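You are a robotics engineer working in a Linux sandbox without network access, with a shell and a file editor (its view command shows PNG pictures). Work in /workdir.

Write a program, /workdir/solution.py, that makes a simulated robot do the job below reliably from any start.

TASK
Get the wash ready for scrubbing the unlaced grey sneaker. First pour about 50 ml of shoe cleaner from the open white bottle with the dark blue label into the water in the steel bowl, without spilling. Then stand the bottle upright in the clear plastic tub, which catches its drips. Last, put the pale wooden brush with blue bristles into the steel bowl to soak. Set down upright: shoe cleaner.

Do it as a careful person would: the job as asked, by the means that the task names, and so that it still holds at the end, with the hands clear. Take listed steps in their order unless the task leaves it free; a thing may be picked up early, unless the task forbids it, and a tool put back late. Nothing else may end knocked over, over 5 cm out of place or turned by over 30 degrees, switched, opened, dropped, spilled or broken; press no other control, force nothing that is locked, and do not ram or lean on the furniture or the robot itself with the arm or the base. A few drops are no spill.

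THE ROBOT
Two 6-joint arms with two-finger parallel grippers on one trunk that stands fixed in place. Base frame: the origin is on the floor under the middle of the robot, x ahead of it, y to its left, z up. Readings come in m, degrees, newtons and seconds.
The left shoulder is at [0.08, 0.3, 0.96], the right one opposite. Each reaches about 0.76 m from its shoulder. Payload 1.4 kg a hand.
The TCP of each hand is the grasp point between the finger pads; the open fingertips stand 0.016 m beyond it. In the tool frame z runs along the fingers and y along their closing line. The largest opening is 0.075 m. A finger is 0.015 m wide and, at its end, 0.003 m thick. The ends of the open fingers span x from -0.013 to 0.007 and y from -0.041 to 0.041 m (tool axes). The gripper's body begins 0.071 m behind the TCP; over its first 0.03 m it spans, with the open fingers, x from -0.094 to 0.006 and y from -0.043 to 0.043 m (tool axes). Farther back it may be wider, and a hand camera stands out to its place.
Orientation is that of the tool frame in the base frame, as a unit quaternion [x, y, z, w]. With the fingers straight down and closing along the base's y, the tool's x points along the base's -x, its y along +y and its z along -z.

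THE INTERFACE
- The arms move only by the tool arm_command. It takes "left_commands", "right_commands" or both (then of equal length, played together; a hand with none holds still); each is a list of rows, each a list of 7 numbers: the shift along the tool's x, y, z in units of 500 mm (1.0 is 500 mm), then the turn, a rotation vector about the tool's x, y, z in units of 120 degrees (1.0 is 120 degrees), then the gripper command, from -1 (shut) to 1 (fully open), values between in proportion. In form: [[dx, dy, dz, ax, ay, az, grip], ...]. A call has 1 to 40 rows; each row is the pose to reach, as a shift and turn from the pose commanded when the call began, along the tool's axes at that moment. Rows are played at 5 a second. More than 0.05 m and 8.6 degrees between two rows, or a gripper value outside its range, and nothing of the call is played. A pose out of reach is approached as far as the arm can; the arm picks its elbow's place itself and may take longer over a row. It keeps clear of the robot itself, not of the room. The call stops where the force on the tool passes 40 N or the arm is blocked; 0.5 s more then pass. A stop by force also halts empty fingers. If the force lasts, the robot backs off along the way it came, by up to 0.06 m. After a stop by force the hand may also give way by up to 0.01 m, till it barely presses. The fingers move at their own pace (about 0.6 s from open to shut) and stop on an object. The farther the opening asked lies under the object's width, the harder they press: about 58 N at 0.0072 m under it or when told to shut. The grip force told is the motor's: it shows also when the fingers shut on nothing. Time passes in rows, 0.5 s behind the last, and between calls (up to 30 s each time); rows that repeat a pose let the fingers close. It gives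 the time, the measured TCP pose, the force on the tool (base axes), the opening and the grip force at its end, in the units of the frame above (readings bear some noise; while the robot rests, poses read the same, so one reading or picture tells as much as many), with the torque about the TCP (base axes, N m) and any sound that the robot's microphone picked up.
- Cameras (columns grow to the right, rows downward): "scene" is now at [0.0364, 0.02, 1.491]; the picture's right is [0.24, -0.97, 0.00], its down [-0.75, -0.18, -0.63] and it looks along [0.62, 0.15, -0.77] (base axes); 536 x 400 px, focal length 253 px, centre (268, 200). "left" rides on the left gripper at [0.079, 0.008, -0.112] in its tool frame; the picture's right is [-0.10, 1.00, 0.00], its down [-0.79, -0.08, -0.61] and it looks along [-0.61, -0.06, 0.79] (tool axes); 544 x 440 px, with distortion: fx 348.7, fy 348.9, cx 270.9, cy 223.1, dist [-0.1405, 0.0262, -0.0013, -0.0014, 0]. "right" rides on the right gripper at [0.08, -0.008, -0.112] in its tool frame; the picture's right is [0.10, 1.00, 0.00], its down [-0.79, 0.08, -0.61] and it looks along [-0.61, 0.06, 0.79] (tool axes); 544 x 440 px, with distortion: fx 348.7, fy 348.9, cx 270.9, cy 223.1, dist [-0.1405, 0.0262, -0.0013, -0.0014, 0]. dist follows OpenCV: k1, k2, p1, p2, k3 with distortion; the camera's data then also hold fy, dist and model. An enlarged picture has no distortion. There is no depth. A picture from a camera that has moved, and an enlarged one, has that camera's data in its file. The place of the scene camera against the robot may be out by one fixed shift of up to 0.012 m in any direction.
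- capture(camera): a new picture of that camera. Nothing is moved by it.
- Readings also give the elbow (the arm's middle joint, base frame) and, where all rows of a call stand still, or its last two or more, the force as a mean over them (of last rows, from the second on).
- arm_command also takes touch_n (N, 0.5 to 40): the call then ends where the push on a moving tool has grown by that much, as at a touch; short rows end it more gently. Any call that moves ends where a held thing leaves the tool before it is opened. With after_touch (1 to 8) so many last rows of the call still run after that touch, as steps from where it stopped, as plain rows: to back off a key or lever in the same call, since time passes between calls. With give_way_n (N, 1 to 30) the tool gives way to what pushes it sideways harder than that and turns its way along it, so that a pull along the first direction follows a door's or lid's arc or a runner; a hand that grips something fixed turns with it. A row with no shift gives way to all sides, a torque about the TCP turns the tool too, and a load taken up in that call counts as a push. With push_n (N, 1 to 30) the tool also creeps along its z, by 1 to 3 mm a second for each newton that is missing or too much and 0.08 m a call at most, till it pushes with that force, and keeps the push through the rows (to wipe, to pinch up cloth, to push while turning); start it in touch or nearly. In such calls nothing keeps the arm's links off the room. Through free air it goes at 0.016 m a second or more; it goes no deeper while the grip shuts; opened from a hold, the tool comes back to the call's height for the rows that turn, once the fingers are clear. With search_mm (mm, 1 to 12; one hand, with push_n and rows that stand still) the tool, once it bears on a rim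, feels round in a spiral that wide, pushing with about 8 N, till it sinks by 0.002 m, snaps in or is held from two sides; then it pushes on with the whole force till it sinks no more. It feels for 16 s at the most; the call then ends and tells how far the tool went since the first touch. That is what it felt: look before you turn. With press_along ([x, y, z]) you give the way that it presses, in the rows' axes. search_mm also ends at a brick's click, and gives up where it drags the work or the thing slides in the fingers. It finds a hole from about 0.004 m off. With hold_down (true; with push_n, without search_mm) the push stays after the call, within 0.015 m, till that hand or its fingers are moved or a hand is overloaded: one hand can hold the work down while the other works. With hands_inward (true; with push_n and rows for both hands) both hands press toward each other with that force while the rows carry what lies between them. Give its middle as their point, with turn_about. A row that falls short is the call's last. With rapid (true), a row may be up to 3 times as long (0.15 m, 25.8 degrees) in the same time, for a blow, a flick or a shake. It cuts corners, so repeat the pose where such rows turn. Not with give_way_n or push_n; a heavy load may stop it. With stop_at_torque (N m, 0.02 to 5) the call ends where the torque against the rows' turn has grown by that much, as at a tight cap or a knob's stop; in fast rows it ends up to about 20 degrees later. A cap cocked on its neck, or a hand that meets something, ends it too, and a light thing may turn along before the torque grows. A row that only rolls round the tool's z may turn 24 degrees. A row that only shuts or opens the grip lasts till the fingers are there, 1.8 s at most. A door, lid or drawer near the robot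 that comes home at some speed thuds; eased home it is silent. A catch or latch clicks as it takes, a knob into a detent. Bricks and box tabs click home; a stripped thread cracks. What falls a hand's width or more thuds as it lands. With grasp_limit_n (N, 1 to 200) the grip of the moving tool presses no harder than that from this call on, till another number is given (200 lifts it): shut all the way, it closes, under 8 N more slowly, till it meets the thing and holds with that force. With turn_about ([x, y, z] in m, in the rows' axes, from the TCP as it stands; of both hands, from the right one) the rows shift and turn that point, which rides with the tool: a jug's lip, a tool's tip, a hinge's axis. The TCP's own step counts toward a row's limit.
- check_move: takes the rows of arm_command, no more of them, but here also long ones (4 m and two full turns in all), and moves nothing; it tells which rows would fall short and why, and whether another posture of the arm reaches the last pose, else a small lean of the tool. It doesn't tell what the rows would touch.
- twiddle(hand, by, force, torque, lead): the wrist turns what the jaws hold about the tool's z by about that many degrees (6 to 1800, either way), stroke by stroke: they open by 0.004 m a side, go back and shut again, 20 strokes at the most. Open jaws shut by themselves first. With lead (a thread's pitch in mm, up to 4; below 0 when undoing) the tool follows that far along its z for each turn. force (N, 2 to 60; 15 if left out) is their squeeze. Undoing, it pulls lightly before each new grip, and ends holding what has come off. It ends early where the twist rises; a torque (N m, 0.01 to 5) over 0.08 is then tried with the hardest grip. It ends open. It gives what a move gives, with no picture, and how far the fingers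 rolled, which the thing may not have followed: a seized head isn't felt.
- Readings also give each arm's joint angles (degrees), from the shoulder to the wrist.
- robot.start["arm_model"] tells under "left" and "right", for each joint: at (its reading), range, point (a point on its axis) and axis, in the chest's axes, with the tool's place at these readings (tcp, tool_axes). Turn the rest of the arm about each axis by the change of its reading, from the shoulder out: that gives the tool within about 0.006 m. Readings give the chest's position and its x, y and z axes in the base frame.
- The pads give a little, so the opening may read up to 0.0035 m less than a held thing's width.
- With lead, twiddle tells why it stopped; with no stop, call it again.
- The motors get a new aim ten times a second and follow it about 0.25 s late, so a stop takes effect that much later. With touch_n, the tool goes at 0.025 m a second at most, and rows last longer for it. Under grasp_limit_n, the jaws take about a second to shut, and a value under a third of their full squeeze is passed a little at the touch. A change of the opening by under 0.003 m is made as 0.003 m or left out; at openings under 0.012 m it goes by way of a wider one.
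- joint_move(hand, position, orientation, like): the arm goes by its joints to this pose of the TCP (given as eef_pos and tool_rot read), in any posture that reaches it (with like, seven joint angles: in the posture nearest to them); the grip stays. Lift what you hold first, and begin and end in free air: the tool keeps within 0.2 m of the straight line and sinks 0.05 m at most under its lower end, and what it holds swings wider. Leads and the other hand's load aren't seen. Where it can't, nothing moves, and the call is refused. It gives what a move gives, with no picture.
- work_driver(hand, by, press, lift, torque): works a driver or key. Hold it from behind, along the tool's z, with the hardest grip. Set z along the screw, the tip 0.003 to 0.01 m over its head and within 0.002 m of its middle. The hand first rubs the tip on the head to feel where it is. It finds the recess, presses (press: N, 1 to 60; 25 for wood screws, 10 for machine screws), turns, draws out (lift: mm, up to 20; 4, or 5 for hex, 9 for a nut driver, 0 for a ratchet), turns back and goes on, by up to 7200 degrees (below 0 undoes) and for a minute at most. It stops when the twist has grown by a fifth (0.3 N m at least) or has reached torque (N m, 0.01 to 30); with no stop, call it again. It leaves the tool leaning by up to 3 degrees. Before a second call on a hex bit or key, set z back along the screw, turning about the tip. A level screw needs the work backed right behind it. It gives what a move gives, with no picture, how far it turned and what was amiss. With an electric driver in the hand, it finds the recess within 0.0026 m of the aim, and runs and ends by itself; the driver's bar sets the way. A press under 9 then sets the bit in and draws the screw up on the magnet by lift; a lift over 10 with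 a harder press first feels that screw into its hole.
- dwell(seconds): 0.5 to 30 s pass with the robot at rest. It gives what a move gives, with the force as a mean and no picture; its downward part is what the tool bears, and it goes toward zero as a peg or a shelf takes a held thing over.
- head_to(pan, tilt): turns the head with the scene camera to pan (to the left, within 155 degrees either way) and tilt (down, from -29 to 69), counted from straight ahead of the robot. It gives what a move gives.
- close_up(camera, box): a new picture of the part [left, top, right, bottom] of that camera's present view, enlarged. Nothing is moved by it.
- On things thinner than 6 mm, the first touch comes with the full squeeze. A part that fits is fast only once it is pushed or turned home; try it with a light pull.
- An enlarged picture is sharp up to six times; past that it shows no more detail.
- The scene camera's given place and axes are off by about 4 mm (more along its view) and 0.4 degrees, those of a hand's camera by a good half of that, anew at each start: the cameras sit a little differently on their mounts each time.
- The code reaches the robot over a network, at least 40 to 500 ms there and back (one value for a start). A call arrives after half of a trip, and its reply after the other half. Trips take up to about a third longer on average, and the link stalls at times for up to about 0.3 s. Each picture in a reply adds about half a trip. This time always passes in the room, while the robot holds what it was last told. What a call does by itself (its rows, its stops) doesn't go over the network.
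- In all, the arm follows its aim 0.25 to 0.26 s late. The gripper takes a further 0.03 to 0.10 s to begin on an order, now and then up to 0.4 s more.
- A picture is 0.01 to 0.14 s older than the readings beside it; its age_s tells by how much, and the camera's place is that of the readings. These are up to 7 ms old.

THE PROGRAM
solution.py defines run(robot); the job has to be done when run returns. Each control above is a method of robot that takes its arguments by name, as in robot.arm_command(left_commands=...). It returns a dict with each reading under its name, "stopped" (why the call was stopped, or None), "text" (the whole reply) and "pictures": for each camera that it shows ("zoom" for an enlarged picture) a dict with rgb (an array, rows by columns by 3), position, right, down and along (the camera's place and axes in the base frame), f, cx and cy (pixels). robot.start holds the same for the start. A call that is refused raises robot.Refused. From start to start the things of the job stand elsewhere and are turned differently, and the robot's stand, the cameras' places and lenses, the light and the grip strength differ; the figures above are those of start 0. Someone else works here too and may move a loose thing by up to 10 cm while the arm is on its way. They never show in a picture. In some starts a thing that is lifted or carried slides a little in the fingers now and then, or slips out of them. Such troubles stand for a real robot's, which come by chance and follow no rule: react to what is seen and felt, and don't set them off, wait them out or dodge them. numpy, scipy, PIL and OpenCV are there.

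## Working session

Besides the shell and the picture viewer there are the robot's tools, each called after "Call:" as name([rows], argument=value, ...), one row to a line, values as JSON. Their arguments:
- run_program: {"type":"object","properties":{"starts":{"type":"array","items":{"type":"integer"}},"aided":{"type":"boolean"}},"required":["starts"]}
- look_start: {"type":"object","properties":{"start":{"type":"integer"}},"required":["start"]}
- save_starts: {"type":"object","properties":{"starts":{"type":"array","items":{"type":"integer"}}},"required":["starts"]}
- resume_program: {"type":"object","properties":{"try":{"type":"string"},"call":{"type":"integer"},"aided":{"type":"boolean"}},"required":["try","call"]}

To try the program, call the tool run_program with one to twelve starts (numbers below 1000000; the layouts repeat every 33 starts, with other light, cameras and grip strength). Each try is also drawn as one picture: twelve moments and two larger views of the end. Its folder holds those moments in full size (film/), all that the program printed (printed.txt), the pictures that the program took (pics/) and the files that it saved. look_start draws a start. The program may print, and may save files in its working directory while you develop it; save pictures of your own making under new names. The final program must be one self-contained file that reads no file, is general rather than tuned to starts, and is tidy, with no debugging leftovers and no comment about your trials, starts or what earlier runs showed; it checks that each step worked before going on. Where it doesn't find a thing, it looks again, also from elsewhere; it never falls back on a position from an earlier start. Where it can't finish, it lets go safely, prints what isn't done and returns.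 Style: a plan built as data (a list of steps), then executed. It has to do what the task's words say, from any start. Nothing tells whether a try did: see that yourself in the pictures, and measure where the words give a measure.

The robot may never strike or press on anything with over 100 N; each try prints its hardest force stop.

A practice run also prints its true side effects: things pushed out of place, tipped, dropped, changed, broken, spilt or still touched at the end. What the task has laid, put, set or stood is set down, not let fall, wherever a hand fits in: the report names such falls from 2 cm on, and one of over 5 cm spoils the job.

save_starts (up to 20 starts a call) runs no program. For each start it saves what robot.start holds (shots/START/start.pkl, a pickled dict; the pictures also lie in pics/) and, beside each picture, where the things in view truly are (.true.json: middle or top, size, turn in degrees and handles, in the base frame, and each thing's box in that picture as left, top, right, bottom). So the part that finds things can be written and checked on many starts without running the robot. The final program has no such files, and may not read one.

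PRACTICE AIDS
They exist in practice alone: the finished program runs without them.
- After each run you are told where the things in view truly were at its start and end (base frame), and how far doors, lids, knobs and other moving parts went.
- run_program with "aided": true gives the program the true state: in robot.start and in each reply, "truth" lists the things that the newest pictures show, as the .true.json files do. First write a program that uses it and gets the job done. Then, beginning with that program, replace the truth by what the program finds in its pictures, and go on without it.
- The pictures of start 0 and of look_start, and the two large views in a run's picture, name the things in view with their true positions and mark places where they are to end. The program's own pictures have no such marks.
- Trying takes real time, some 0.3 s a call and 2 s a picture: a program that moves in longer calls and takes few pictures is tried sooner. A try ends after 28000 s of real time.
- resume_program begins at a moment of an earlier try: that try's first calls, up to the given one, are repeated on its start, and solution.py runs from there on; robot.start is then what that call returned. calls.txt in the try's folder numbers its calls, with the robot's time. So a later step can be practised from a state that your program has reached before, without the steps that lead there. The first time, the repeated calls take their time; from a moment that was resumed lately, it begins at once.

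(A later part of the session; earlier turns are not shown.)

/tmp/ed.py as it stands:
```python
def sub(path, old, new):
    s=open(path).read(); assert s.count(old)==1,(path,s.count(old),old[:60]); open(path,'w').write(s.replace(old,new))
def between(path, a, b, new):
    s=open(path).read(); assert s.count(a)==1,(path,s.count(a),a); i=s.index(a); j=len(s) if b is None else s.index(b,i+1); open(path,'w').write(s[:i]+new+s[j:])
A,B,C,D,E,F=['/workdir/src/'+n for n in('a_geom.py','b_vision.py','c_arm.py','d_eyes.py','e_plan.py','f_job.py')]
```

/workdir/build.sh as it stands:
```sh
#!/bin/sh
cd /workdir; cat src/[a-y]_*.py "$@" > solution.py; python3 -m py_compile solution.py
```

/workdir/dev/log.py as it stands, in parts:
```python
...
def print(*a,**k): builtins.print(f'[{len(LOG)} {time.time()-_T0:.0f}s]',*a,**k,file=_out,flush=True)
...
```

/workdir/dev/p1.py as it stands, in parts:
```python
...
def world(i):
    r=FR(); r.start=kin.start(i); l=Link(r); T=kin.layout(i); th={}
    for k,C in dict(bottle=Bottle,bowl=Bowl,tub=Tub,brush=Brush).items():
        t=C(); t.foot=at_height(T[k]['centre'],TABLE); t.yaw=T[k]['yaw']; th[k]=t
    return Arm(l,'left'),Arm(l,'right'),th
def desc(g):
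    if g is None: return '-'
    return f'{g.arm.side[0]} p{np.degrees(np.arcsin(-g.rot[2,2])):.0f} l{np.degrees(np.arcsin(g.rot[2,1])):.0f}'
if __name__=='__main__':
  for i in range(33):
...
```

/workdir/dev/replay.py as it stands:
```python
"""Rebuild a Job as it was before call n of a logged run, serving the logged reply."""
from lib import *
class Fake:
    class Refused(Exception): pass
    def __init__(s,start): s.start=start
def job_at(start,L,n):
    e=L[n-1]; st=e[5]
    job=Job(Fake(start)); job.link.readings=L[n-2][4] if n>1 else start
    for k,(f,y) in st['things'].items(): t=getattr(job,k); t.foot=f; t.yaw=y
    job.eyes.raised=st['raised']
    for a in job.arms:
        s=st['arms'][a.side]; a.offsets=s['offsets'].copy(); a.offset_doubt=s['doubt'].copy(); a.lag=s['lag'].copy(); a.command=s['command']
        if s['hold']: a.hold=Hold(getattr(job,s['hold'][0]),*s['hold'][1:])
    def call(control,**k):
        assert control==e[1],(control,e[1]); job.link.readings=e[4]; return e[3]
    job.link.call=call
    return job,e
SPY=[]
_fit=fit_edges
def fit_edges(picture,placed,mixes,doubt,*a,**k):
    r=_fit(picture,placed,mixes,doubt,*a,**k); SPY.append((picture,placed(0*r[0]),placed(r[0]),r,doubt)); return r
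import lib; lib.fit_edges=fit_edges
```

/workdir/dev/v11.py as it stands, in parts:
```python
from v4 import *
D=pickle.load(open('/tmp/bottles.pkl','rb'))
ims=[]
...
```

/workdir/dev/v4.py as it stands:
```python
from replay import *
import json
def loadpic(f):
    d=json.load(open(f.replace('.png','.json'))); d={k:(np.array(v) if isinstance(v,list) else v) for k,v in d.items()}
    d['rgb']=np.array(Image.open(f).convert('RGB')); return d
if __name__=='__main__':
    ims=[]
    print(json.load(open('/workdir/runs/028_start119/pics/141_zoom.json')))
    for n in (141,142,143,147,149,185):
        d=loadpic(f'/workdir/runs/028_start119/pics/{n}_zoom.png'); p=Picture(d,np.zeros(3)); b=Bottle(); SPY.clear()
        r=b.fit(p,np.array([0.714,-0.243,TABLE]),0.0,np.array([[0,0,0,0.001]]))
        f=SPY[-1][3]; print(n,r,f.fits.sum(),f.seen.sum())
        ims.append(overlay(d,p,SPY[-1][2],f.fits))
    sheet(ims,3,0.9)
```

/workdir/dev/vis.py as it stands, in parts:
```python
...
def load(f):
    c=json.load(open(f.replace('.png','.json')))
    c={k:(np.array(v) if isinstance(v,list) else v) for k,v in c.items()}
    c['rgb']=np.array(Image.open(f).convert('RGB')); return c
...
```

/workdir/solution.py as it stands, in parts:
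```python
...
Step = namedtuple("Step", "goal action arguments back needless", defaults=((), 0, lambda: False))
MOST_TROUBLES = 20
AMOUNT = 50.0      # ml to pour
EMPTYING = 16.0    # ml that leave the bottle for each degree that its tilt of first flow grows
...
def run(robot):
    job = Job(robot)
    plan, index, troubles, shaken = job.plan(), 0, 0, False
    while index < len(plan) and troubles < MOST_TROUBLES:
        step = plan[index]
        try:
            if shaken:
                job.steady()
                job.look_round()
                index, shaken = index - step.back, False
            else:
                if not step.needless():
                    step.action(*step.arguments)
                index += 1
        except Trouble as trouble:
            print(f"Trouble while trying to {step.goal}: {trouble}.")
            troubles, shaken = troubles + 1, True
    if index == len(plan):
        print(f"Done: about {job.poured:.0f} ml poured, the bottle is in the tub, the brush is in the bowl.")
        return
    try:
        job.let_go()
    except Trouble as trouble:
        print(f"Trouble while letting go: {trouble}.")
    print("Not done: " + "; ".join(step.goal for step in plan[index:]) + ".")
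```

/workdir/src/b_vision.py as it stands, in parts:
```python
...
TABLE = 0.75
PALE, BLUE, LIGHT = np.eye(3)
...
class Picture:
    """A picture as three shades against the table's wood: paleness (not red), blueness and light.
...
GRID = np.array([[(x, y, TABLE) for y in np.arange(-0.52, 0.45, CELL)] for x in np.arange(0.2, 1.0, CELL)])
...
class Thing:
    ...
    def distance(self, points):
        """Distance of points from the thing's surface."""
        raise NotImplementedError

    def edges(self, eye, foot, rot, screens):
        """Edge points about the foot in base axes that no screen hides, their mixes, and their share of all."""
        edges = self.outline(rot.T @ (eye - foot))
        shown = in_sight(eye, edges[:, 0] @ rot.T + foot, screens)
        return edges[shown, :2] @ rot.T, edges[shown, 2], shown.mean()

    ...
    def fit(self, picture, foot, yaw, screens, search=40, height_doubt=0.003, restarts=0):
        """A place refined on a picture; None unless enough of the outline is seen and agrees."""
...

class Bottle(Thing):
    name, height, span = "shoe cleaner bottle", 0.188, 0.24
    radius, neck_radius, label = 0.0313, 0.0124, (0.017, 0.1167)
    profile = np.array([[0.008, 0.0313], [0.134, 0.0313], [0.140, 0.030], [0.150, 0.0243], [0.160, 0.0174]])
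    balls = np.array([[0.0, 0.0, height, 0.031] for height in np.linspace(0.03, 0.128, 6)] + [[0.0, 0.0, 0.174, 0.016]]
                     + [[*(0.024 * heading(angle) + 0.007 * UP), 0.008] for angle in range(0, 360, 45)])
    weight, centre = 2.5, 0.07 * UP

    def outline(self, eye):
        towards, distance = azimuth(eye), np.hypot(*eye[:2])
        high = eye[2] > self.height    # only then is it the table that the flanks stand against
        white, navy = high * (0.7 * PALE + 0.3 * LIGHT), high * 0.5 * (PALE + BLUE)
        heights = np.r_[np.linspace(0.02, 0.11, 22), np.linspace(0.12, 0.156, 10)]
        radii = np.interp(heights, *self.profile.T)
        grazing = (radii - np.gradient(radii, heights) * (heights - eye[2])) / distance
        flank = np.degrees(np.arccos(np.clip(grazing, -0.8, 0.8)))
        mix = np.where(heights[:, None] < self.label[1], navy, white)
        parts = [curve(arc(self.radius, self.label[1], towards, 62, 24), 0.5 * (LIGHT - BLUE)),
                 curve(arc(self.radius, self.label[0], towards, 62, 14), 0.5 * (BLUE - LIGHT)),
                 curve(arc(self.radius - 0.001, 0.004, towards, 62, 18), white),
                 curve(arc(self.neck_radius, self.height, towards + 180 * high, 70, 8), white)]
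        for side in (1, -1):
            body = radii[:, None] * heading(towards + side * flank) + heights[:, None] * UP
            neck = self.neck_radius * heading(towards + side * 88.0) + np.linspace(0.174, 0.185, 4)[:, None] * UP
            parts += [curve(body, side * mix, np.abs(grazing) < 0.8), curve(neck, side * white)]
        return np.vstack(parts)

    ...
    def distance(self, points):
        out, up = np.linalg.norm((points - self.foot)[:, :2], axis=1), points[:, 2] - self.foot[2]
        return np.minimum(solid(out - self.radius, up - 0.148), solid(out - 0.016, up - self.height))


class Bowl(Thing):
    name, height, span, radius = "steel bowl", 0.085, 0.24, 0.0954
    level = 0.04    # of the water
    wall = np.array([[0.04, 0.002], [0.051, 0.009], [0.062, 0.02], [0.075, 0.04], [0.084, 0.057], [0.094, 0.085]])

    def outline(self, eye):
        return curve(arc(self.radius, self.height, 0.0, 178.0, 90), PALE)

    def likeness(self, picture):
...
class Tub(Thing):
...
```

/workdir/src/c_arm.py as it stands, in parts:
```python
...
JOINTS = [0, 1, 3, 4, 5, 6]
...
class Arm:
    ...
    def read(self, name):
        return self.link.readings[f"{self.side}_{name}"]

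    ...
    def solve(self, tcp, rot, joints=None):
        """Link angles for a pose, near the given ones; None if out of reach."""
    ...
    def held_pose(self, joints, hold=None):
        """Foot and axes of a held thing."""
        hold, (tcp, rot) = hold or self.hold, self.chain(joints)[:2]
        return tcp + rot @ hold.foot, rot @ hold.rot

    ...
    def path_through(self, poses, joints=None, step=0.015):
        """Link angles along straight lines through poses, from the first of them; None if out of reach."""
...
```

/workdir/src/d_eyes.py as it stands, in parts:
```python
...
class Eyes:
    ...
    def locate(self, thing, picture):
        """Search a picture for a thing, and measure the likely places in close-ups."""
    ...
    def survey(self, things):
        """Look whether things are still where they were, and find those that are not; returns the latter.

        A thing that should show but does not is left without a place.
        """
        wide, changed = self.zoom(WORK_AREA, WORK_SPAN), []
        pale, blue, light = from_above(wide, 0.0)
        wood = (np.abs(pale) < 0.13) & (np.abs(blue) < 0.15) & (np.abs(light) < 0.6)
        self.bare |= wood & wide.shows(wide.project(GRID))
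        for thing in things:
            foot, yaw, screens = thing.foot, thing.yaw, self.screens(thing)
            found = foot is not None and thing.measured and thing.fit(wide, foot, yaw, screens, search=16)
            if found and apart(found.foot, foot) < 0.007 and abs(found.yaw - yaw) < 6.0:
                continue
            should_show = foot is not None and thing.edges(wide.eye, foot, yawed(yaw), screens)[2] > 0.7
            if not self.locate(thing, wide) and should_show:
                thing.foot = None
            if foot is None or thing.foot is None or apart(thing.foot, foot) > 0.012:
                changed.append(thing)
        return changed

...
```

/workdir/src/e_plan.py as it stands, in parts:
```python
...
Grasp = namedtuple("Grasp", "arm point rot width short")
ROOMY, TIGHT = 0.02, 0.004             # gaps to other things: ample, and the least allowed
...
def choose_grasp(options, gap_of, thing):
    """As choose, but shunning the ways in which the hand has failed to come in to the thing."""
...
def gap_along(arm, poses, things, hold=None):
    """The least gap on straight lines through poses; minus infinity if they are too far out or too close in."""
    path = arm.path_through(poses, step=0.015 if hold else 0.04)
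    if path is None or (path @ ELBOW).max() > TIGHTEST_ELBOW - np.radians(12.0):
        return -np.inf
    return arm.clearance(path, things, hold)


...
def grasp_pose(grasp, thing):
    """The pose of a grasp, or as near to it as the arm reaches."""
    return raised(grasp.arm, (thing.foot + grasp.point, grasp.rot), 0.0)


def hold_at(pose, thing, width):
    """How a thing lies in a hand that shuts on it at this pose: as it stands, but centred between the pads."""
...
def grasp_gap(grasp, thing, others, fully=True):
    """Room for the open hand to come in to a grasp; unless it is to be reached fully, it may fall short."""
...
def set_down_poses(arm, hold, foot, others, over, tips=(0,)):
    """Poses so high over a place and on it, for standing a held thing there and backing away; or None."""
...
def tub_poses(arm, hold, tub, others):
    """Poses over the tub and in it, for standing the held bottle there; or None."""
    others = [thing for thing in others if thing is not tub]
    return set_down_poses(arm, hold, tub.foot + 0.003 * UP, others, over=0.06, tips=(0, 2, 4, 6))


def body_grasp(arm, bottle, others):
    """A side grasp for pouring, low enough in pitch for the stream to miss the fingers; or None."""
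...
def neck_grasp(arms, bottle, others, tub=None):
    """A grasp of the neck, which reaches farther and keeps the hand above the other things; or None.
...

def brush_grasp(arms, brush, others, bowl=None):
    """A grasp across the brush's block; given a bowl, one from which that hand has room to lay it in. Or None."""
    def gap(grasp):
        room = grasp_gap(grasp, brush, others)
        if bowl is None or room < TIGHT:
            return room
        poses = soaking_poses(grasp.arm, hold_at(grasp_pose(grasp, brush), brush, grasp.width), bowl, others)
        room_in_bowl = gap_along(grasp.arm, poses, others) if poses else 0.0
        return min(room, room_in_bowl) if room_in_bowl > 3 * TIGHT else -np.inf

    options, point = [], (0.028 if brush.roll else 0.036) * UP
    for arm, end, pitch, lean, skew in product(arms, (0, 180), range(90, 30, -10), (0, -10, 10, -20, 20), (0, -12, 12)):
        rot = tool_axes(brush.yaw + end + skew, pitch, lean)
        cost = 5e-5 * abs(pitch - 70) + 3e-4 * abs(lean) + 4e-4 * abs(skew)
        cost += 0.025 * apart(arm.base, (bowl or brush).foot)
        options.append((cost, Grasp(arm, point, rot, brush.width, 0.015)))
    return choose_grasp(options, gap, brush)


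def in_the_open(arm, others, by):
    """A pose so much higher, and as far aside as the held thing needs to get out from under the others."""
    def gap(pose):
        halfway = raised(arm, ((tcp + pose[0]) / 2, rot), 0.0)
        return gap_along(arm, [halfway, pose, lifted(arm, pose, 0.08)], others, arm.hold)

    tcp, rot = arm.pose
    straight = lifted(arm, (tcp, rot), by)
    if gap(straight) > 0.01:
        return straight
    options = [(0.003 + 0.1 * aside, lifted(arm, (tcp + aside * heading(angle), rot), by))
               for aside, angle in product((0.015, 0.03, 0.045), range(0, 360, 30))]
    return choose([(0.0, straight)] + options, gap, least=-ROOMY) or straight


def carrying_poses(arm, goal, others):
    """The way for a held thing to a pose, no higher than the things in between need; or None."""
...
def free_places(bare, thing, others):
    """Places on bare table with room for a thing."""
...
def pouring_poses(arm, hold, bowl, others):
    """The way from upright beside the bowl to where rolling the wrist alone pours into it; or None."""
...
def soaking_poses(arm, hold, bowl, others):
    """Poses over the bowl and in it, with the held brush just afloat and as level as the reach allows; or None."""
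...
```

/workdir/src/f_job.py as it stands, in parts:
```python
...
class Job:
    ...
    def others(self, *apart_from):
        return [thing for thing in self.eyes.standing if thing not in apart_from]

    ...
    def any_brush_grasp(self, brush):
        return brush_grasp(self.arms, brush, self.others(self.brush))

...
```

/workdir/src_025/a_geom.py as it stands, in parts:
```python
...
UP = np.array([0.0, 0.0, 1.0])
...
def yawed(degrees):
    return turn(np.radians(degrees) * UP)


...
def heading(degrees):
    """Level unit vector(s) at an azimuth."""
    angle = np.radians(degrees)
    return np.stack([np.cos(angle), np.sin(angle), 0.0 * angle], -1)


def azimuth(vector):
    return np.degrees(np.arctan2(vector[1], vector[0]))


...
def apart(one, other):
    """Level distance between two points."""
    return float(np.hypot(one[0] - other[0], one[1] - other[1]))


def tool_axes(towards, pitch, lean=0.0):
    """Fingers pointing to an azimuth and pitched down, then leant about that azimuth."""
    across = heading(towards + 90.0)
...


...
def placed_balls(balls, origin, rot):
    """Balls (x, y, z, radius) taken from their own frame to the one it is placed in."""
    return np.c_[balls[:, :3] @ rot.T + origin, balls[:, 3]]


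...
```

View /workdir/pics/a.png

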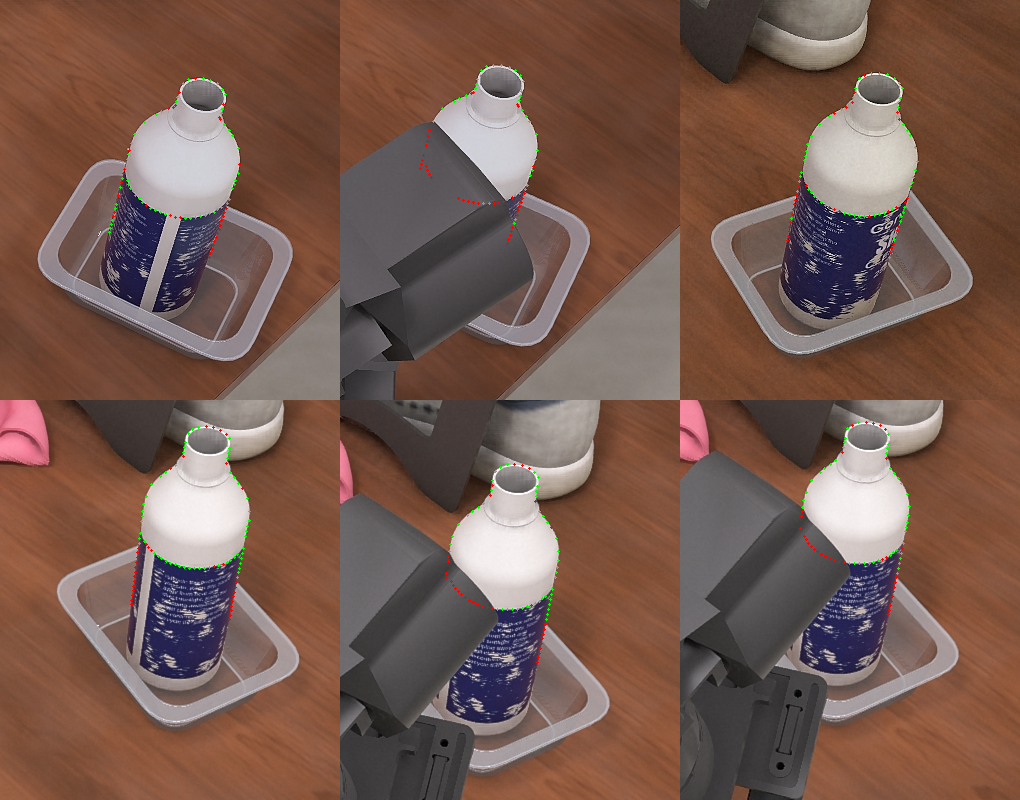

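```bash
cd /workdir/dev; cat > v12.py <<'EOF'
from v4 import *
import inspect,re
D=pickle.load(open('/tmp/bottles.pkl','rb'))
for n in (141,143,149,156,169,185,187):
    D.append(dict(name=119,data=loadpic(f'/workdir/runs/028_start119/pics/{n}_zoom.png'),raised=0.0,c=np.array([0.708,-0.244,TABLE]),true=None,tub=True,sc=np.array([[0,0,0,0.001]]),tubfoot=np.array([0.697,-0.242,TABLE]),tubyaw=-131))
src=open('/workdir/src/b_vision.py').read(); i=src.index('class Bottle'); j=src.index('class Bowl')
P=[Picture(d['data'],d['raised']*UP) for d in D]
ref={}
for navy in ('0.5 * (PALE + BLUE)','0.7 * BLUE','(0.6 * BLUE + 0.2 * PALE - 0.15 * LIGHT)','(0.6 * BLUE - 0.2 * LIGHT)','0.0 * BLUE'):
    ns=dict(vars(lib)); exec(src[i:j].replace('high * 0.5 * (PALE + BLUE)','high * '+navy),ns)
    S={True:[],False:[]}; dd=[]
    for k,(d,p) in enumerate(zip(D,P)):
        sc=d['sc']
        if d['tubfoot'] is not None: sc=np.vstack([sc,placed_balls(Tub.balls,d['tubfoot'],yawed(d['tubyaw']))])
        b=ns['Bottle'](); b.crisp=0.0
        if b.edges(p.eye,d['c'],np.eye(3),d['sc'])[2]<0.95 or (not d['tub'] and k%3): continue
        r=b.fit(p,d['c'],0.0,sc,restarts=2); SPY.clear()
        if not r: continue
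        S[d['tub']].append(r.share); ref.setdefault(k,r.foot); dd.append(r.foot-ref[k])
    print(navy,'tub',np.percentile(S[True],[0,10,50]).round(2),'table',np.percentile(S[False],[0,10,50]).round(2),len(S[False]),(np.abs(dd).max(0)*1e3).round(1),(np.mean(dd,0)*1e3).round(1))
EOF
python v12.py
```

```text
0.5 * (PALE + BLUE) tub [0.62 0.64 0.7 ] table [0.68 0.71 0.78] 14 [0. 0. 0.] [0. 0. 0.]
0.7 * BLUE tub [0.59 0.65 0.8 ] table [0.62 0.72 0.82] 14 [1.  0.4 1.2] [-0.1  0.   0.1]
(0.6 * BLUE + 0.2 * PALE - 0.15 * LIGHT) tub [0.59 0.68 0.8 ] table [0.61 0.63 0.73] 14 [1.2 0.5 1.5] [ 0.1 -0.  -0.1]
(0.6 * BLUE - 0.2 * LIGHT) tub [0.64 0.7  0.8 ] table [0.55 0.61 0.71] 14 [1.2 0.6 1.5] [ 0.1 -0.  -0.1]
0.0 * BLUE tub [0.7  0.74 0.82] table [0.65 0.68 0.78] 14 [1.  0.4 1. ] [ 0.2 -0.  -0.1]
```

```bash
cd /workdir; python - <<'EOF'
exec(open('/tmp/ed.py').read())
sub(D,"""            should_show = foot is not None and thing.edges(wide.eye, foot, yawed(yaw), screens)[2] > 0.7
            if not self.locate(thing, wide) and should_show:
""","""            shown = 0.0 if foot is None else thing.edges(wide.eye, foot, yawed(yaw), screens)[2]
            if not self.locate(thing, wide) and shown > (0.7 if thing.measured else 0.5):
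""")
EOF
cat kin.py | head -40; cat dev/data.py; cd dev; cat > p5.py <<'EOF'
from p1 import *
def put(arm,joints):
    a=np.zeros(7); a[JOINTS]=np.degrees(joints); arm.link.readings=dict(arm.link.readings,**{f'{arm.side}_joint angles':a})
def thing_gap(t,others):
    b=placed_balls(t.balls,t.foot,yawed(t.yaw)); return min((o.distance(b[:,:3])-b[:,3]).min() for o in others)
def held_gaps(arm,poses,others):
    path=arm.path_through(poses,step=0.004)
    if path is None: return None
    return np.array([min((o.distance(b[:,:3])-b[:,3]).min() for o in others) for b in [placed_balls(arm.hold.thing.balls,*arm.held_pose(j)) for j in path]])
if __name__=='__main__':
  rng=np.random.default_rng(int(sys.argv[1])); n=0
  for i in range(33):
   for rep in range(2):
    L,R,th=world(i); B,W,T,C=[th[k] for k in('bottle','bowl','tub','brush')]; B.foot=T.foot.copy(); O=[W,T,B]; f0=C.foot.copy(); y0=C.yaw
    for _ in range(3000):
        C.foot=f0+rng.uniform(0.03,0.1)*heading(rng.uniform(0,360)); C.yaw=y0+rng.uniform(-20,20)
        g0=thing_gap(C,O)
        if 0.001<g0 and apart(C.foot,W.foot)<0.15: break
    else: continue
    t0=time.time(); s=f'{i} gap0 {g0*1e3:.0f} d {apart(C.foot,W.foot):.3f}'
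    g=brush_grasp([L,R],C,O,W); direct=g is not None
    g=g or brush_grasp([L,R],C,O)
    if g is None: print(s,'NO GRASP'); continue
    arm=g.arm; p=grasp_pose(g,C); put(arm,arm.solve(*p)); arm.hold=hold_at(arm.pose,C,0.041)
    up=in_the_open(arm,O,0.025); G1=held_gaps(arm,[p,up],O); put(arm,arm.solve(*up))
    s+=f' {desc(g)} {"direct" if direct else "shift"} lift {((up[0]-p[0])*1e3).round(0)} min {G1.min()*1e3:.0f} end {G1[-1]*1e3:.0f}'
    if direct:
        goal=soaking_poses(arm,arm.hold,W,O)[0]; poses=carrying_poses(arm,goal,O)
        s+=' carry '+('NONE' if poses is None else f'{held_gaps(arm,[up]+poses,O).min()*1e3:.0f} all {gap_along(arm,[up]+poses,O,arm.hold)*1e3:.0f}')
    print(s,f'{time.time()-t0:.0f}s',flush=True)
EOF
timeout 560 python p5.py 0
```

```text
import numpy as np, pickle, json
from scipy.spatial.transform import Rotation as Rot
def rot(ax,a):
    x,y,z=ax; c,s=np.cos(a),np.sin(a); C=1-c
    return np.array([[c+x*x*C,x*y*C-z*s,x*z*C+y*s],[y*x*C+z*s,c+y*y*C,y*z*C-x*s],[z*x*C-y*s,z*y*C+x*s,c+z*z*C]])
J=[0,1,3,4,5,6]
class Kin:
    def __init__(s,start,hand):
        m=start['arm_model'][hand]; c=np.array(start['chest position'])
        s.q0=np.radians(np.array(m['at'])[J]); s.lim=np.radians(np.array(m['range'])[J])
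        s.pt=np.array(m['point'])[J]+c; s.ax=np.array(m['axis'])[J]; s.ax/=np.linalg.norm(s.ax,axis=1)[:,None]
        s.p0=np.array(m['tcp'])+c; s.R0=Rot.from_matrix(np.array(m['tool_axes']).T).as_matrix()
    def fk(s,q):
        R=np.eye(3);t=np.zeros(3);P=[];A=[]
        for i in range(6):
            P.append(R@s.pt[i]+t);A.append(R@s.ax[i])
            Ri=rot(s.ax[i],q[i]-s.q0[i]); t=t+R@(s.pt[i]-Ri@s.pt[i]); R=R@Ri
        return R@s.p0+t,R@s.R0,np.array(P),np.array(A)
    def ik(s,p,R,q=None,n=60):
        q=s.q0.copy() if q is None else q.copy()
        for _ in range(n):
            pp,RR,P,A=s.fk(q)
            e=np.r_[p-pp,0.3*Rot.from_matrix(R@RR.T).as_rotvec()]
            if np.abs(e).max()<1e-4: return q,0
            Jm=np.vstack([np.cross(A,pp-P).T,0.3*A.T])
            dq=Jm.T@np.linalg.solve(Jm@Jm.T+1e-5*np.eye(6),e)
            dq*=min(1,0.4/np.abs(dq).max())
            q=np.clip(q+dq,s.lim[:,0],s.lim[:,1])
        return q,np.linalg.norm(e)
def tool(az,pitch):
    az,pitch=np.radians([az,pitch])
    z=np.array([np.cos(az)*np.cos(pitch),np.sin(az)*np.cos(pitch),-np.sin(pitch)]); y=np.array([-np.sin(az),np.cos(az),0])
    return np.c_[np.cross(y,z),y,z]
def layout(i):
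    t=json.load(open(f'/workdir/shots/{i}/pics/000_scene.true.json'))
    d={x['name']:x for x in t['things']}
    return {k:d[n] for k,n in dict(bottle='shoe cleaner bottle',bowl='steel bowl',tub='plastic tub',brush='wooden block brush',shoe='unlaced sneaker').items()}
def start(i): return pickle.load(open(f'/workdir/shots/{i}/start.pkl','rb'))
import pickle,glob,numpy as np
np.set_printoptions(precision=3,suppress=True,linewidth=200)
NAMES=dict(bottle='shoe cleaner bottle',bowl='steel bowl',tub='plastic tub',brush='wooden block brush',shoe='unlaced sneaker')
def runs(pat):
    for d in sorted(glob.glob('/workdir/runs/'+pat),key=lambda d:(d.split('_start')[0],int(d.split('start')[-1]))):
        try: s,L=pickle.load(open(d+'/log.pkl','rb'))
        except FileNotFoundError: continue
        yield int(d.split('start')[-1]),s,L
def truth(r):
    t={x['name']:x for x in r.get('truth',[])}
    return {k:t[n] for k,n in NAMES.items() if n in t}
0 gap0 5 d 0.115 NO GRASP
0 gap0 39 d 0.138 NO GRASP
1 gap0 18 d 0.116 NO GRASP
1 gap0 4 d 0.103 NO GRASP
2 gap0 13 d 0.142 l p80 l0 direct lift [-15. -26.  25.] min 13 end 31 carry 25 all 25 2s
2 gap0 19 d 0.146 l p70 l0 direct lift [-26. -15.  25.] min 19 end 31 carry 25 all 25 2s
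3 gap0 5 d 0.133 l p50 l0 direct lift [-23. -39.  25.] min 5 end 36 carry 31 all 31 2s
3 gap0 11 d 0.132 l p40 l0 direct lift [-39. -22.  25.] min 11 end 36 carry 30 all 31 3s
4 gap0 25 d 0.135 r p40 l0 direct lift [-13.  -8.  25.] min 25 end 29 carry 23 all 22 7s
4 gap0 13 d 0.138 r p40 l0 direct lift [-15. -26.  25.] min 13 end 31 carry 25 all 25 5s
5 gap0 48 d 0.146 l p62 l20 direct lift [-0.  0. 25.] min 38 end 38 carry 28 all 18 11s
5 gap0 44 d 0.142 l p70 l20 direct lift [-0.  0. 25.] min 34 end 34 carry 13 all 13 5s
7 gap0 13 d 0.140 r p50 l0 direct lift [-26. -15.  25.] min 13 end 30 carry 24 all 24 1s
7 gap0 21 d 0.120 NO GRASP
8 gap0 21 d 0.137 r p40 l0 direct lift [-13.  -8.  25.] min 21 end 25 carry 19 all 19 9s
8 gap0 7 d 0.129 r p40 l0 direct lift [-39. -23.  25.] min 7 end 38 carry 30 all 31 9s
10 gap0 39 d 0.139 l p37 l20 direct lift [-0.  0. 25.] min 31 end 31 carry 10 all 10 5s
10 gap0 33 d 0.144 l p39 l10 direct lift [-0. -0. 25.] min 24 end 24 carry 18 all 17 9s
11 gap0 19 d 0.148 l p70 l0 direct lift [-15. -26.  25.] min 19 end 30 carry 23 all 23 1s
11 gap0 7 d 0.135 r p50 l0 direct lift [ -0. -45.  25.] min 7 end 38 carry 31 all 31 3s
14 gap0 40 d 0.143 l p68 l20 shift lift [-0.  0. 25.] min 31 end 31 7s
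14 gap0 35 d 0.142 l p39 l10 direct lift [-0. -0. 25.] min 26 end 26 carry 19 all 14 8s
15 gap0 19 d 0.146 l p76 l10 direct lift [-22. -22.  25.] min 19 end 32 carry 23 all 23 7s
15 gap0 18 d 0.148 l p68 l10 direct lift [-15. -26.  25.] min 18 end 33 carry 27 all 27 5s
16 gap0 8 d 0.134 r p40 l0 direct lift [-39. -23.  25.] min 8 end 39 carry 30 all 30 2s
16 gap0 24 d 0.136 l p39 l10 direct lift [ -8. -13.  25.] min 24 end 29 carry 23 all 23 10s
17 gap0 23 d 0.150 l p90 l0 direct lift [ -8. -13.  25.] min 23 end 27 carry 20 all 20 2s
17 gap0 19 d 0.150 l p80 l0 direct lift [-26. -15.  25.] min 19 end 31 carry 25 all 25 1s
18 gap0 11 d 0.138 l p62 l20 direct lift [-28. -36.  25.] min 11 end 26 carry 12 all 13 4s
18 gap0 17 d 0.136 l p70 l20 direct lift [-26. -15.  25.] min 17 end 30 carry 25 all 24 9s
19 gap0 5 d 0.133 l p50 l0 direct lift [-23. -39.  25.] min 5 end 36 carry 29 all 29 2s
19 gap0 27 d 0.139 l p40 l0 direct lift [-26. -15.  25.] min 26 end 28 carry 21 all 21 7s
20 gap0 20 d 0.139 r p68 l20 shift lift [ -0. -15.  25.] min 20 end 24 6s
20 gap0 29 d 0.139 r p68 l20 shift lift [-0. -0. 25.] min 20 end 20 6s
21 gap0 23 d 0.150 l p50 l0 direct lift [ -8. -13.  25.] min 23 end 27 carry 21 all 21 1s
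21 gap0 21 d 0.148 l p50 l0 direct lift [ -8. -13.  25.] min 21 end 25 carry 19 all 19 1s
22 gap0 22 d 0.146 r p40 l0 direct lift [ -8. -13.  25.] min 22 end 26 carry 20 all 20 6s
22 gap0 18 d 0.146 r p50 l0 direct lift [-26. -15.  25.] min 18 end 30 carry 24 all 24 3s
23 gap0 19 d 0.149 l p60 l0 direct lift [-26. -15.  25.] min 19 end 29 carry 23 all 23 2s
23 gap0 19 d 0.148 l p50 l0 direct lift [-26. -15.  25.] min 19 end 30 carry 24 all 24 1s
25 gap0 2 d 0.130 l p80 l0 direct lift [-26. -36.  25.] min 2 end 28 carry 17 all 17 4s
25 gap0 18 d 0.144 l p80 l10 direct lift [-26. -15.  25.] min 18 end 31 carry 25 all 25 7s
26 gap0 10 d 0.138 l p76 l10 direct lift [-23. -39.  25.] min 10 end 39 carry 30 all 30 6s
26 gap0 20 d 0.143 l p70 l20 direct lift [-15. -26.  25.] min 20 end 30 carry 20 all 20 5s
27 gap0 19 d 0.149 l p70 l0 direct lift [-23. -39.  25.] min 19 end 33 carry 20 all 21 2s
27 gap0 14 d 0.143 l p70 l0 direct lift [ -6. -42.  25.] min 14 end 36 carry 19 all 19 2s
28 gap0 23 d 0.147 l p40 l0 direct lift [-13.  -8.  25.] min 23 end 27 carry 21 all 21 1s
28 gap0 24 d 0.120 NO GRASP
29 gap0 14 d 0.139 l p40 l0 direct lift [-26. -15.  25.] min 14 end 30 carry 24 all 24 1s
29 gap0 30 d 0.134 NO GRASP
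30 gap0 35 d 0.145 r p40 l0 direct lift [-0.  0. 25.] min 26 end 26 carry 20 all 19 7s
30 gap0 32 d 0.148 r p40 l0 direct lift [-0. -0. 25.] min 23 end 23 carry 17 all 17 3s
```

```bash
cd /workdir; python - <<'EOF'
exec(open('/tmp/ed.py').read())
between(E,"def brush_grasp(","def in_the_open(",'''def brush_grasp(arms, brush, others, bowl=None, offsets=(0.0,)):
    """A grasp across the brush's block, at one of some offsets from its middle; or None.

    Given a bowl, it is one from which that hand has room to lay the brush in.
    """
    def gap(grasp):
        room = grasp_gap(grasp, brush, others)
        if bowl is None or room < TIGHT:
            return room
        poses = soaking_poses(grasp.arm, hold_at(grasp_pose(grasp, brush), brush, grasp.width), bowl, others)
        room_in_bowl = gap_along(grasp.arm, poses, others) if poses else 0.0
        return min(room, room_in_bowl) if room_in_bowl > 3 * TIGHT else -np.inf

    options, leans, skews = [], (0, -10, 10, -20, 20), (0, -12, 12)
    for arm, end, offset, pitch, lean, skew in product(arms, (0, 180), offsets, range(90, 30, -10), leans, skews):
        point = (0.028 if brush.roll else 0.036) * UP - offset * heading(brush.yaw + end)
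        cost = 5e-5 * abs(pitch - 70) + 3e-4 * abs(lean) + 4e-4 * abs(skew) + 0.2 * offset
        cost += 0.025 * apart(arm.base, (bowl or brush).foot)
        rot = tool_axes(brush.yaw + end + skew, pitch, lean)
        options.append((cost, Grasp(arm, point, rot, brush.width, 0.015 + offset)))
    return choose_grasp(options, gap, brush)


''')
sub(F,"return brush_grasp(self.arms, brush, self.others(self.brush))","return brush_grasp(self.arms, brush, self.others(self.brush), offsets=(0.0, 0.035))")
EOF
cd dev; cat > p6.py <<'EOF'
from p5 import *
rng=np.random.default_rng(1)
for i in (0,1,7,28,29,3):
  for d in (0.10,0.11,0.12,0.135):
    L,R,th=world(i); B,W,T,C=[th[k] for k in('bottle','bowl','tub','brush')]; B.foot=T.foot.copy(); O=[W,T,B]
    a=azimuth(C.foot-W.foot)+rng.uniform(-25,25); C.foot=W.foot+d*heading(a); C.yaw=a+90+rng.uniform(-15,15)
    t0=time.time(); g=brush_grasp([L,R],C,O,offsets=(0.0,0.035))
    print(i,d,f'gap0 {thing_gap(C,O)*1e3:.0f}',desc(g),g and (round(apart(g.point,[0,0]),3),round(grasp_gap(g,C,O)*1e3)),f'{time.time()-t0:.0f}s',flush=True)
EOF
timeout 560 python p6.py
```

```text
0 0.1 gap0 2 - None 6s
0 0.11 gap0 10 - None 7s
0 0.12 gap0 24 - None 6s
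0 0.135 gap0 37 l p39 l10 (0.035, 5) 4s
1 0.1 gap0 1 l p62 l20 (0.035, 5) 4s
1 0.11 gap0 15 - None 5s
1 0.12 gap0 21 l p39 l10 (0.035, 5) 6s
1 0.135 gap0 37 l p39 l10 (0.035, 6) 6s
7 0.1 gap0 7 - None 8s
7 0.11 gap0 14 - None 9s
7 0.12 gap0 23 - None 8s
7 0.135 gap0 30 r p40 l0 (0.035, 21) 6s
28 0.1 gap0 7 - None 7s
28 0.11 gap0 15 - None 9s
28 0.12 gap0 18 r p40 l0 (0.035, 9) 10s
28 0.135 gap0 32 r p49 l-10 (0.035, 14) 9s
29 0.1 gap0 6 - None 7s
29 0.11 gap0 11 - None 7s
29 0.12 gap0 24 - None 8s
29 0.135 gap0 31 r p49 l-10 (0.035, 14) 8s
3 0.1 gap0 4 - None 9s
3 0.11 gap0 14 - None 10s
3 0.12 gap0 24 - None 9s
3 0.135 gap0 35 r p40 l0 (0.035, 12) 10s
```

```bash
cd /workdir/dev; cat > p7.py <<'EOF'
from p5 import *
rng=np.random.default_rng(int(sys.argv[1]))
def carry(arm,goal,O):
    p=arm.pose; poses=carrying_poses(arm,goal,O)
    if poses is None: return ' NONE'
    g=gap_along(arm,[p]+poses,O,arm.hold); put(arm,arm.solve(*goal)); return f' {g*1e3:.0f}'
for i in range(int(sys.argv[1]),33,2):
    t0=time.time(); L,R,th=world(i); B,W,T,C=[th[k] for k in('bottle','bowl','tub','brush')]; O=[W,T,C]; s=f'{i:2d}'
    g=body_grasp(R,B,O)
    if not g:
        n=neck_grasp([L,R],B,O); arm=n.arm; p=grasp_pose(n,B); put(arm,arm.solve(*p)); arm.hold=hold_at(arm.pose,B,n.width)
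        up=in_the_open(arm,O,0.025); put(arm,arm.solve(*up)); s+=f' neck {desc(n)} lift {((up[0]-p[0])*1e3).round(0)}'
        bare=np.ones(GRID.shape[:2],bool); bare[GRID[...,0]>0.78]=False; bare[GRID[...,0]<0.35]=False; moved=copy(B)
        for place in sorted(free_places(bare,B,O),key=lambda q: apart(q,B.foot)+3*max(0,apart(q,R.base)-0.68))[:80]:
            poses=set_down_poses(arm,arm.hold,place,O,over=0.025)
            if poses:
                moved.foot=place
                if body_grasp(R,moved,O): break
        else: print(s,'no place'); continue
        s+=carry(arm,poses[0],O); arm.hold=None; B.foot=place; g=body_grasp(R,B,O)
    p=grasp_pose(g,B); put(R,R.solve(*p)); R.hold=hold_at(R.pose,B,0.061); up=in_the_open(R,O,0.025); put(R,R.solve(*up))
    s+=f' | body lift {((up[0]-p[0])*1e3).round(0)} to bowl'; pp=pouring_poses(R,R.hold,W,O); s+=carry(R,pp[0],O)
    tp=tub_poses(R,R.hold,T,O); s+=' to tub'+(carry(R,tp[0],O) if tp else ' -'); R.hold=None
    B.foot=T.foot.copy(); O=[W,T,B]; b=brush_grasp([L,R],C,O,W)
    if b:
        arm=b.arm; p=grasp_pose(b,C); put(arm,arm.solve(*p)); arm.hold=hold_at(arm.pose,C,0.041); up=in_the_open(arm,O,0.025); put(arm,arm.solve(*up))
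        s+=f' | brush {desc(b)} lift {((up[0]-p[0])*1e3).round(0)}'+carry(arm,soaking_poses(arm,arm.hold,W,O)[0],O)
    else: s+=' | brush shift'
    print(s,f'{time.time()-t0:.0f}s',flush=True)
EOF
(timeout 560 python p7.py 0 > /tmp/p7a.txt 2>&1 &  timeout 560 python p7.py 1 > /tmp/p7b.txt 2>&1; wait); cat /tmp/p7a.txt /tmp/p7b.txt | sort -n
```

```text
 0 neck l p20 l0 lift [-0.  0. 25.] 43 | body lift [-0. -0. 25.] to bowl 20 to tub 21 | brush l p60 l0 lift [-0.  0. 25.] 33 4s
 1 neck l p11 l0 lift [-6.  2. 25.] 33 | body lift [-0. -0. 25.] to bowl 23 to tub 21 | brush l p76 l10 lift [-1.  0. 25.] 32 10s
 2 | body lift [-0. -0. 25.] to bowl 20 to tub 21 | brush l p80 l0 lift [-1.  0. 25.] 33 3s
 3 | body lift [-0. -0. 25.] to bowl 23 to tub 21 | brush l p60 l0 lift [-0.  0. 25.] 18 3s
 4 neck l p13 l0 lift [-7.  2. 25.] 38 | body lift [-0. -0. 25.] to bowl 18 to tub 21 | brush l p60 l0 lift [-0.  0. 25.] 21 5s
 5 | body lift [-2. -1. 25.] to bowl 19 to tub 21 | brush l p60 l0 lift [-0. -0. 25.] 22 3s
 6 | body lift [-1. -0. 25.] to bowl 21 to tub 21 | brush l p49 l10 lift [-0.  0. 25.] 18 13s
 7 neck r p7 l0 lift [-5. -2. 25.] 20 | body lift [-0. -0. 25.] to bowl 20 to tub 21 | brush l p80 l0 lift [-0.  0. 25.] 32 4s
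 8 | body lift [-4. -1. 25.] to bowl 23 to tub 21 | brush l p90 l0 lift [-0.  0. 25.] 26 4s
 9 neck l p28 l0 lift [-0.  0. 25.] 31 | body lift [-0. -0. 25.] to bowl 22 to tub 21 | brush l p60 l0 lift [-1.  1. 25.] 24 4s
10 | body lift [-0. -0. 25.] to bowl 19 to tub 21 | brush l p60 l0 lift [-0. -0. 25.] 20 3s
11 | body lift [-0. -0. 25.] to bowl 23 to tub 21 | brush l p70 l0 lift [-0.  0. 25.] 33 3s
12 neck r p-5 l0 lift [-2. -1. 25.] 29 | body lift [-0. -0. 25.] to bowl 23 to tub 21 | brush r p60 l0 lift [-0.  0. 25.] 27 5s
13 neck l p28 l0 lift [-0.  0. 25.] 28 | body lift [-0. -0. 25.] to bowl 20 to tub 21 | brush l p60 l0 lift [-4.  4. 25.] 25 4s
14 neck l p20 l0 lift [-0.  0. 25.] 27 | body lift [-0. -0. 25.] to bowl 21 to tub 21 | brush l p60 l0 lift [-0. -0. 25.] 22 4s
15 neck l p28 l0 lift [-0.  0. 25.] 20 | body lift [-0. -0. 25.] to bowl 19 to tub 21 | brush l p60 l0 lift [-0.  0. 25.] 20 4s
16 | body lift [-0. -0. 25.] to bowl 20 to tub 21 | brush l p60 l0 lift [-0.  0. 25.] 32 3s
17 | body lift [-0. -0. 25.] to bowl 20 to tub 21 | brush l p60 l0 lift [-0.  0. 25.] 22 4s
18 | body lift [-0. -0. 25.] to bowl 22 to tub 21 | brush l p59 l10 lift [-0.  0. 25.] 16 5s
19 | body lift [-0. -0. 25.] to bowl 20 to tub 21 | brush l p60 l0 lift [-0.  0. 25.] 29 3s
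20 | body lift [-0. -0. 25.] to bowl 21 to tub 21 | brush l p40 l0 lift [-0.  0. 25.] 24 3s
21 | body lift [-0. -0. 25.] to bowl 24 to tub 21 | brush l p60 l0 lift [-0.  0. 25.] 22 3s
22 | body lift [-0. -0. 25.] to bowl 19 to tub 21 | brush l p60 l0 lift [-0.  0. 25.] 21 3s
23 | body lift [-4. -2. 25.] to bowl 24 to tub 21 | brush l p60 l0 lift [-0.  0. 25.] 21 3s
24 neck l p28 l0 lift [-0.  0. 25.] 32 | body lift [-0. -0. 25.] to bowl 23 to tub 21 | brush l p60 l0 lift [-0. -0. 25.] 24 4s
25 neck l p13 l0 lift [-1.  0. 25.] 43 | body lift [-0. -0. 25.] to bowl 21 to tub 21 | brush l p80 l0 lift [-2.  1. 25.] 32 4s
26 neck l p13 l0 lift [-2.  1. 25.] 43 | body lift [-0. -0. 25.] to bowl 21 to tub 21 | brush l p54 l-20 lift [-3.  2. 25.] 32 16s
27 | body lift [-0. -0. 25.] to bowl 24 to tub 21 | brush l p62 l20 lift [-0.  0. 25.] 32 9s
28 neck l p20 l0 lift [-7.  2. 25.] 28 | body lift [-0. -0. 25.] to bowl 19 to tub 21 | brush l p60 l0 lift [-0.  0. 25.] 32 4s
29 neck l p28 l0 lift [-0.  0. 25.] 41 | body lift [-0. -0. 25.] to bowl 20 to tub 21 | brush l p60 l0 lift [-0. -0. 25.] 19 4s
30 | body lift [-1. -0. 25.] to bowl 24 to tub 21 | brush r p60 l0 lift [-0. -0. 25.] 26 4s
31 neck l p9 l0 lift [-5.  2. 25.] 35 | body lift [-0. -0. 25.] to bowl 20 to tub 21 | brush r p59 l-10 lift [-0. -0. 25.] 27 16s
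32 | body lift [-0. -0. 25.] to bowl 19 to tub 21 | brush l p60 l0 lift [-4.  4. 25.] 19 3s
```

```bash
cd /workdir; python - <<'EOF'
exec(open('/tmp/ed.py').read())
sub(F,"troubles, shaken = troubles + 1, True","troubles, shaken = troubles + (3 if shaken else 1), True")
sub(F,"MOST_TROUBLES = 20\n","MOST_TROUBLES = 24    # trouble that comes while recovering from other trouble counts threefold\n")
EOF
./build.sh; awk 'length>120{print FILENAME": "FNR}' solution.py; python -m pyflakes solution.py 2>/dev/null; cp -r src src_029
```

```text
(no output)
```

Call:
run_program(starts=[126,119])

```text
start 126: the program ran to its end; ended at 346 s after 157 calls; force stops 0; side effects: none; picture: runs/029_start126/film.png
truly, at the start (base frame, m): shoe cleaner bottle middle [0.755, -0.03, 0.844], turned -162.0 degrees; steel bowl middle [0.487, 0.227, 0.793], turned 46.0 degrees; plastic tub middle [0.629, -0.15, 0.77], turned -147.0 degrees; wooden block brush middle [0.576, 0.019, 0.772], turned 123.0 degrees; shoelace middle [0.501, 0.479, 0.752]; unlaced sneaker middle [0.684, 0.35, 0.814], turned 157.0 degrees
truly, at the end (base frame, m): shoe cleaner bottle middle [0.633, -0.15, 0.848], turned -172.0 degrees; steel bowl middle [0.487, 0.227, 0.793], turned 46.0 degrees; plastic tub middle [0.629, -0.15, 0.77], turned -147.0 degrees; wooden block brush middle [0.489, 0.229, 0.801], turned 172.0 degrees; shoelace middle [0.501, 0.479, 0.752]; unlaced sneaker middle [0.684, 0.35, 0.814], turned 157.0 degrees
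Trouble while trying to take the bottle: the right arm was stopped: stopped in row 6 (right hand): the held thing left the tool; the commanded pose is now the measured one.
Done: about 49 ml poured, the bottle is in the tub, the brush is in the bowl.

start 119: the program ran to its end; ended at 256 s after 136 calls; force stops 0; side effects: none; picture: runs/029_start119/film.png
truly, at the start (base frame, m): shoe cleaner bottle middle [0.675, -0.013, 0.844], turned 22.0 degrees; steel bowl middle [0.498, 0.117, 0.793], turned -145.0 degrees; plastic tub middle [0.708, -0.241, 0.77], turned -131.0 degrees; wooden block brush middle [0.544, -0.1, 0.772], turned 2.0 degrees; shoelace middle [0.501, 0.408, 0.752]; unlaced sneaker middle [0.684, 0.279, 0.814], turned 157.0 degrees
truly, at the end (base frame, m): shoe cleaner bottle middle [0.71, -0.242, 0.848], turned 21.0 degrees; steel bowl middle [0.498, 0.117, 0.793], turned -145.0 degrees; plastic tub middle [0.708, -0.241, 0.77], turned -131.0 degrees; wooden block brush middle [0.505, 0.12, 0.801], turned -22.0 degrees; shoelace middle [0.501, 0.408, 0.752]; unlaced sneaker middle [0.684, 0.279, 0.814], turned 157.0 degrees
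Done: about 50 ml poured, the bottle is in the tub, the brush is in the bowl.
```

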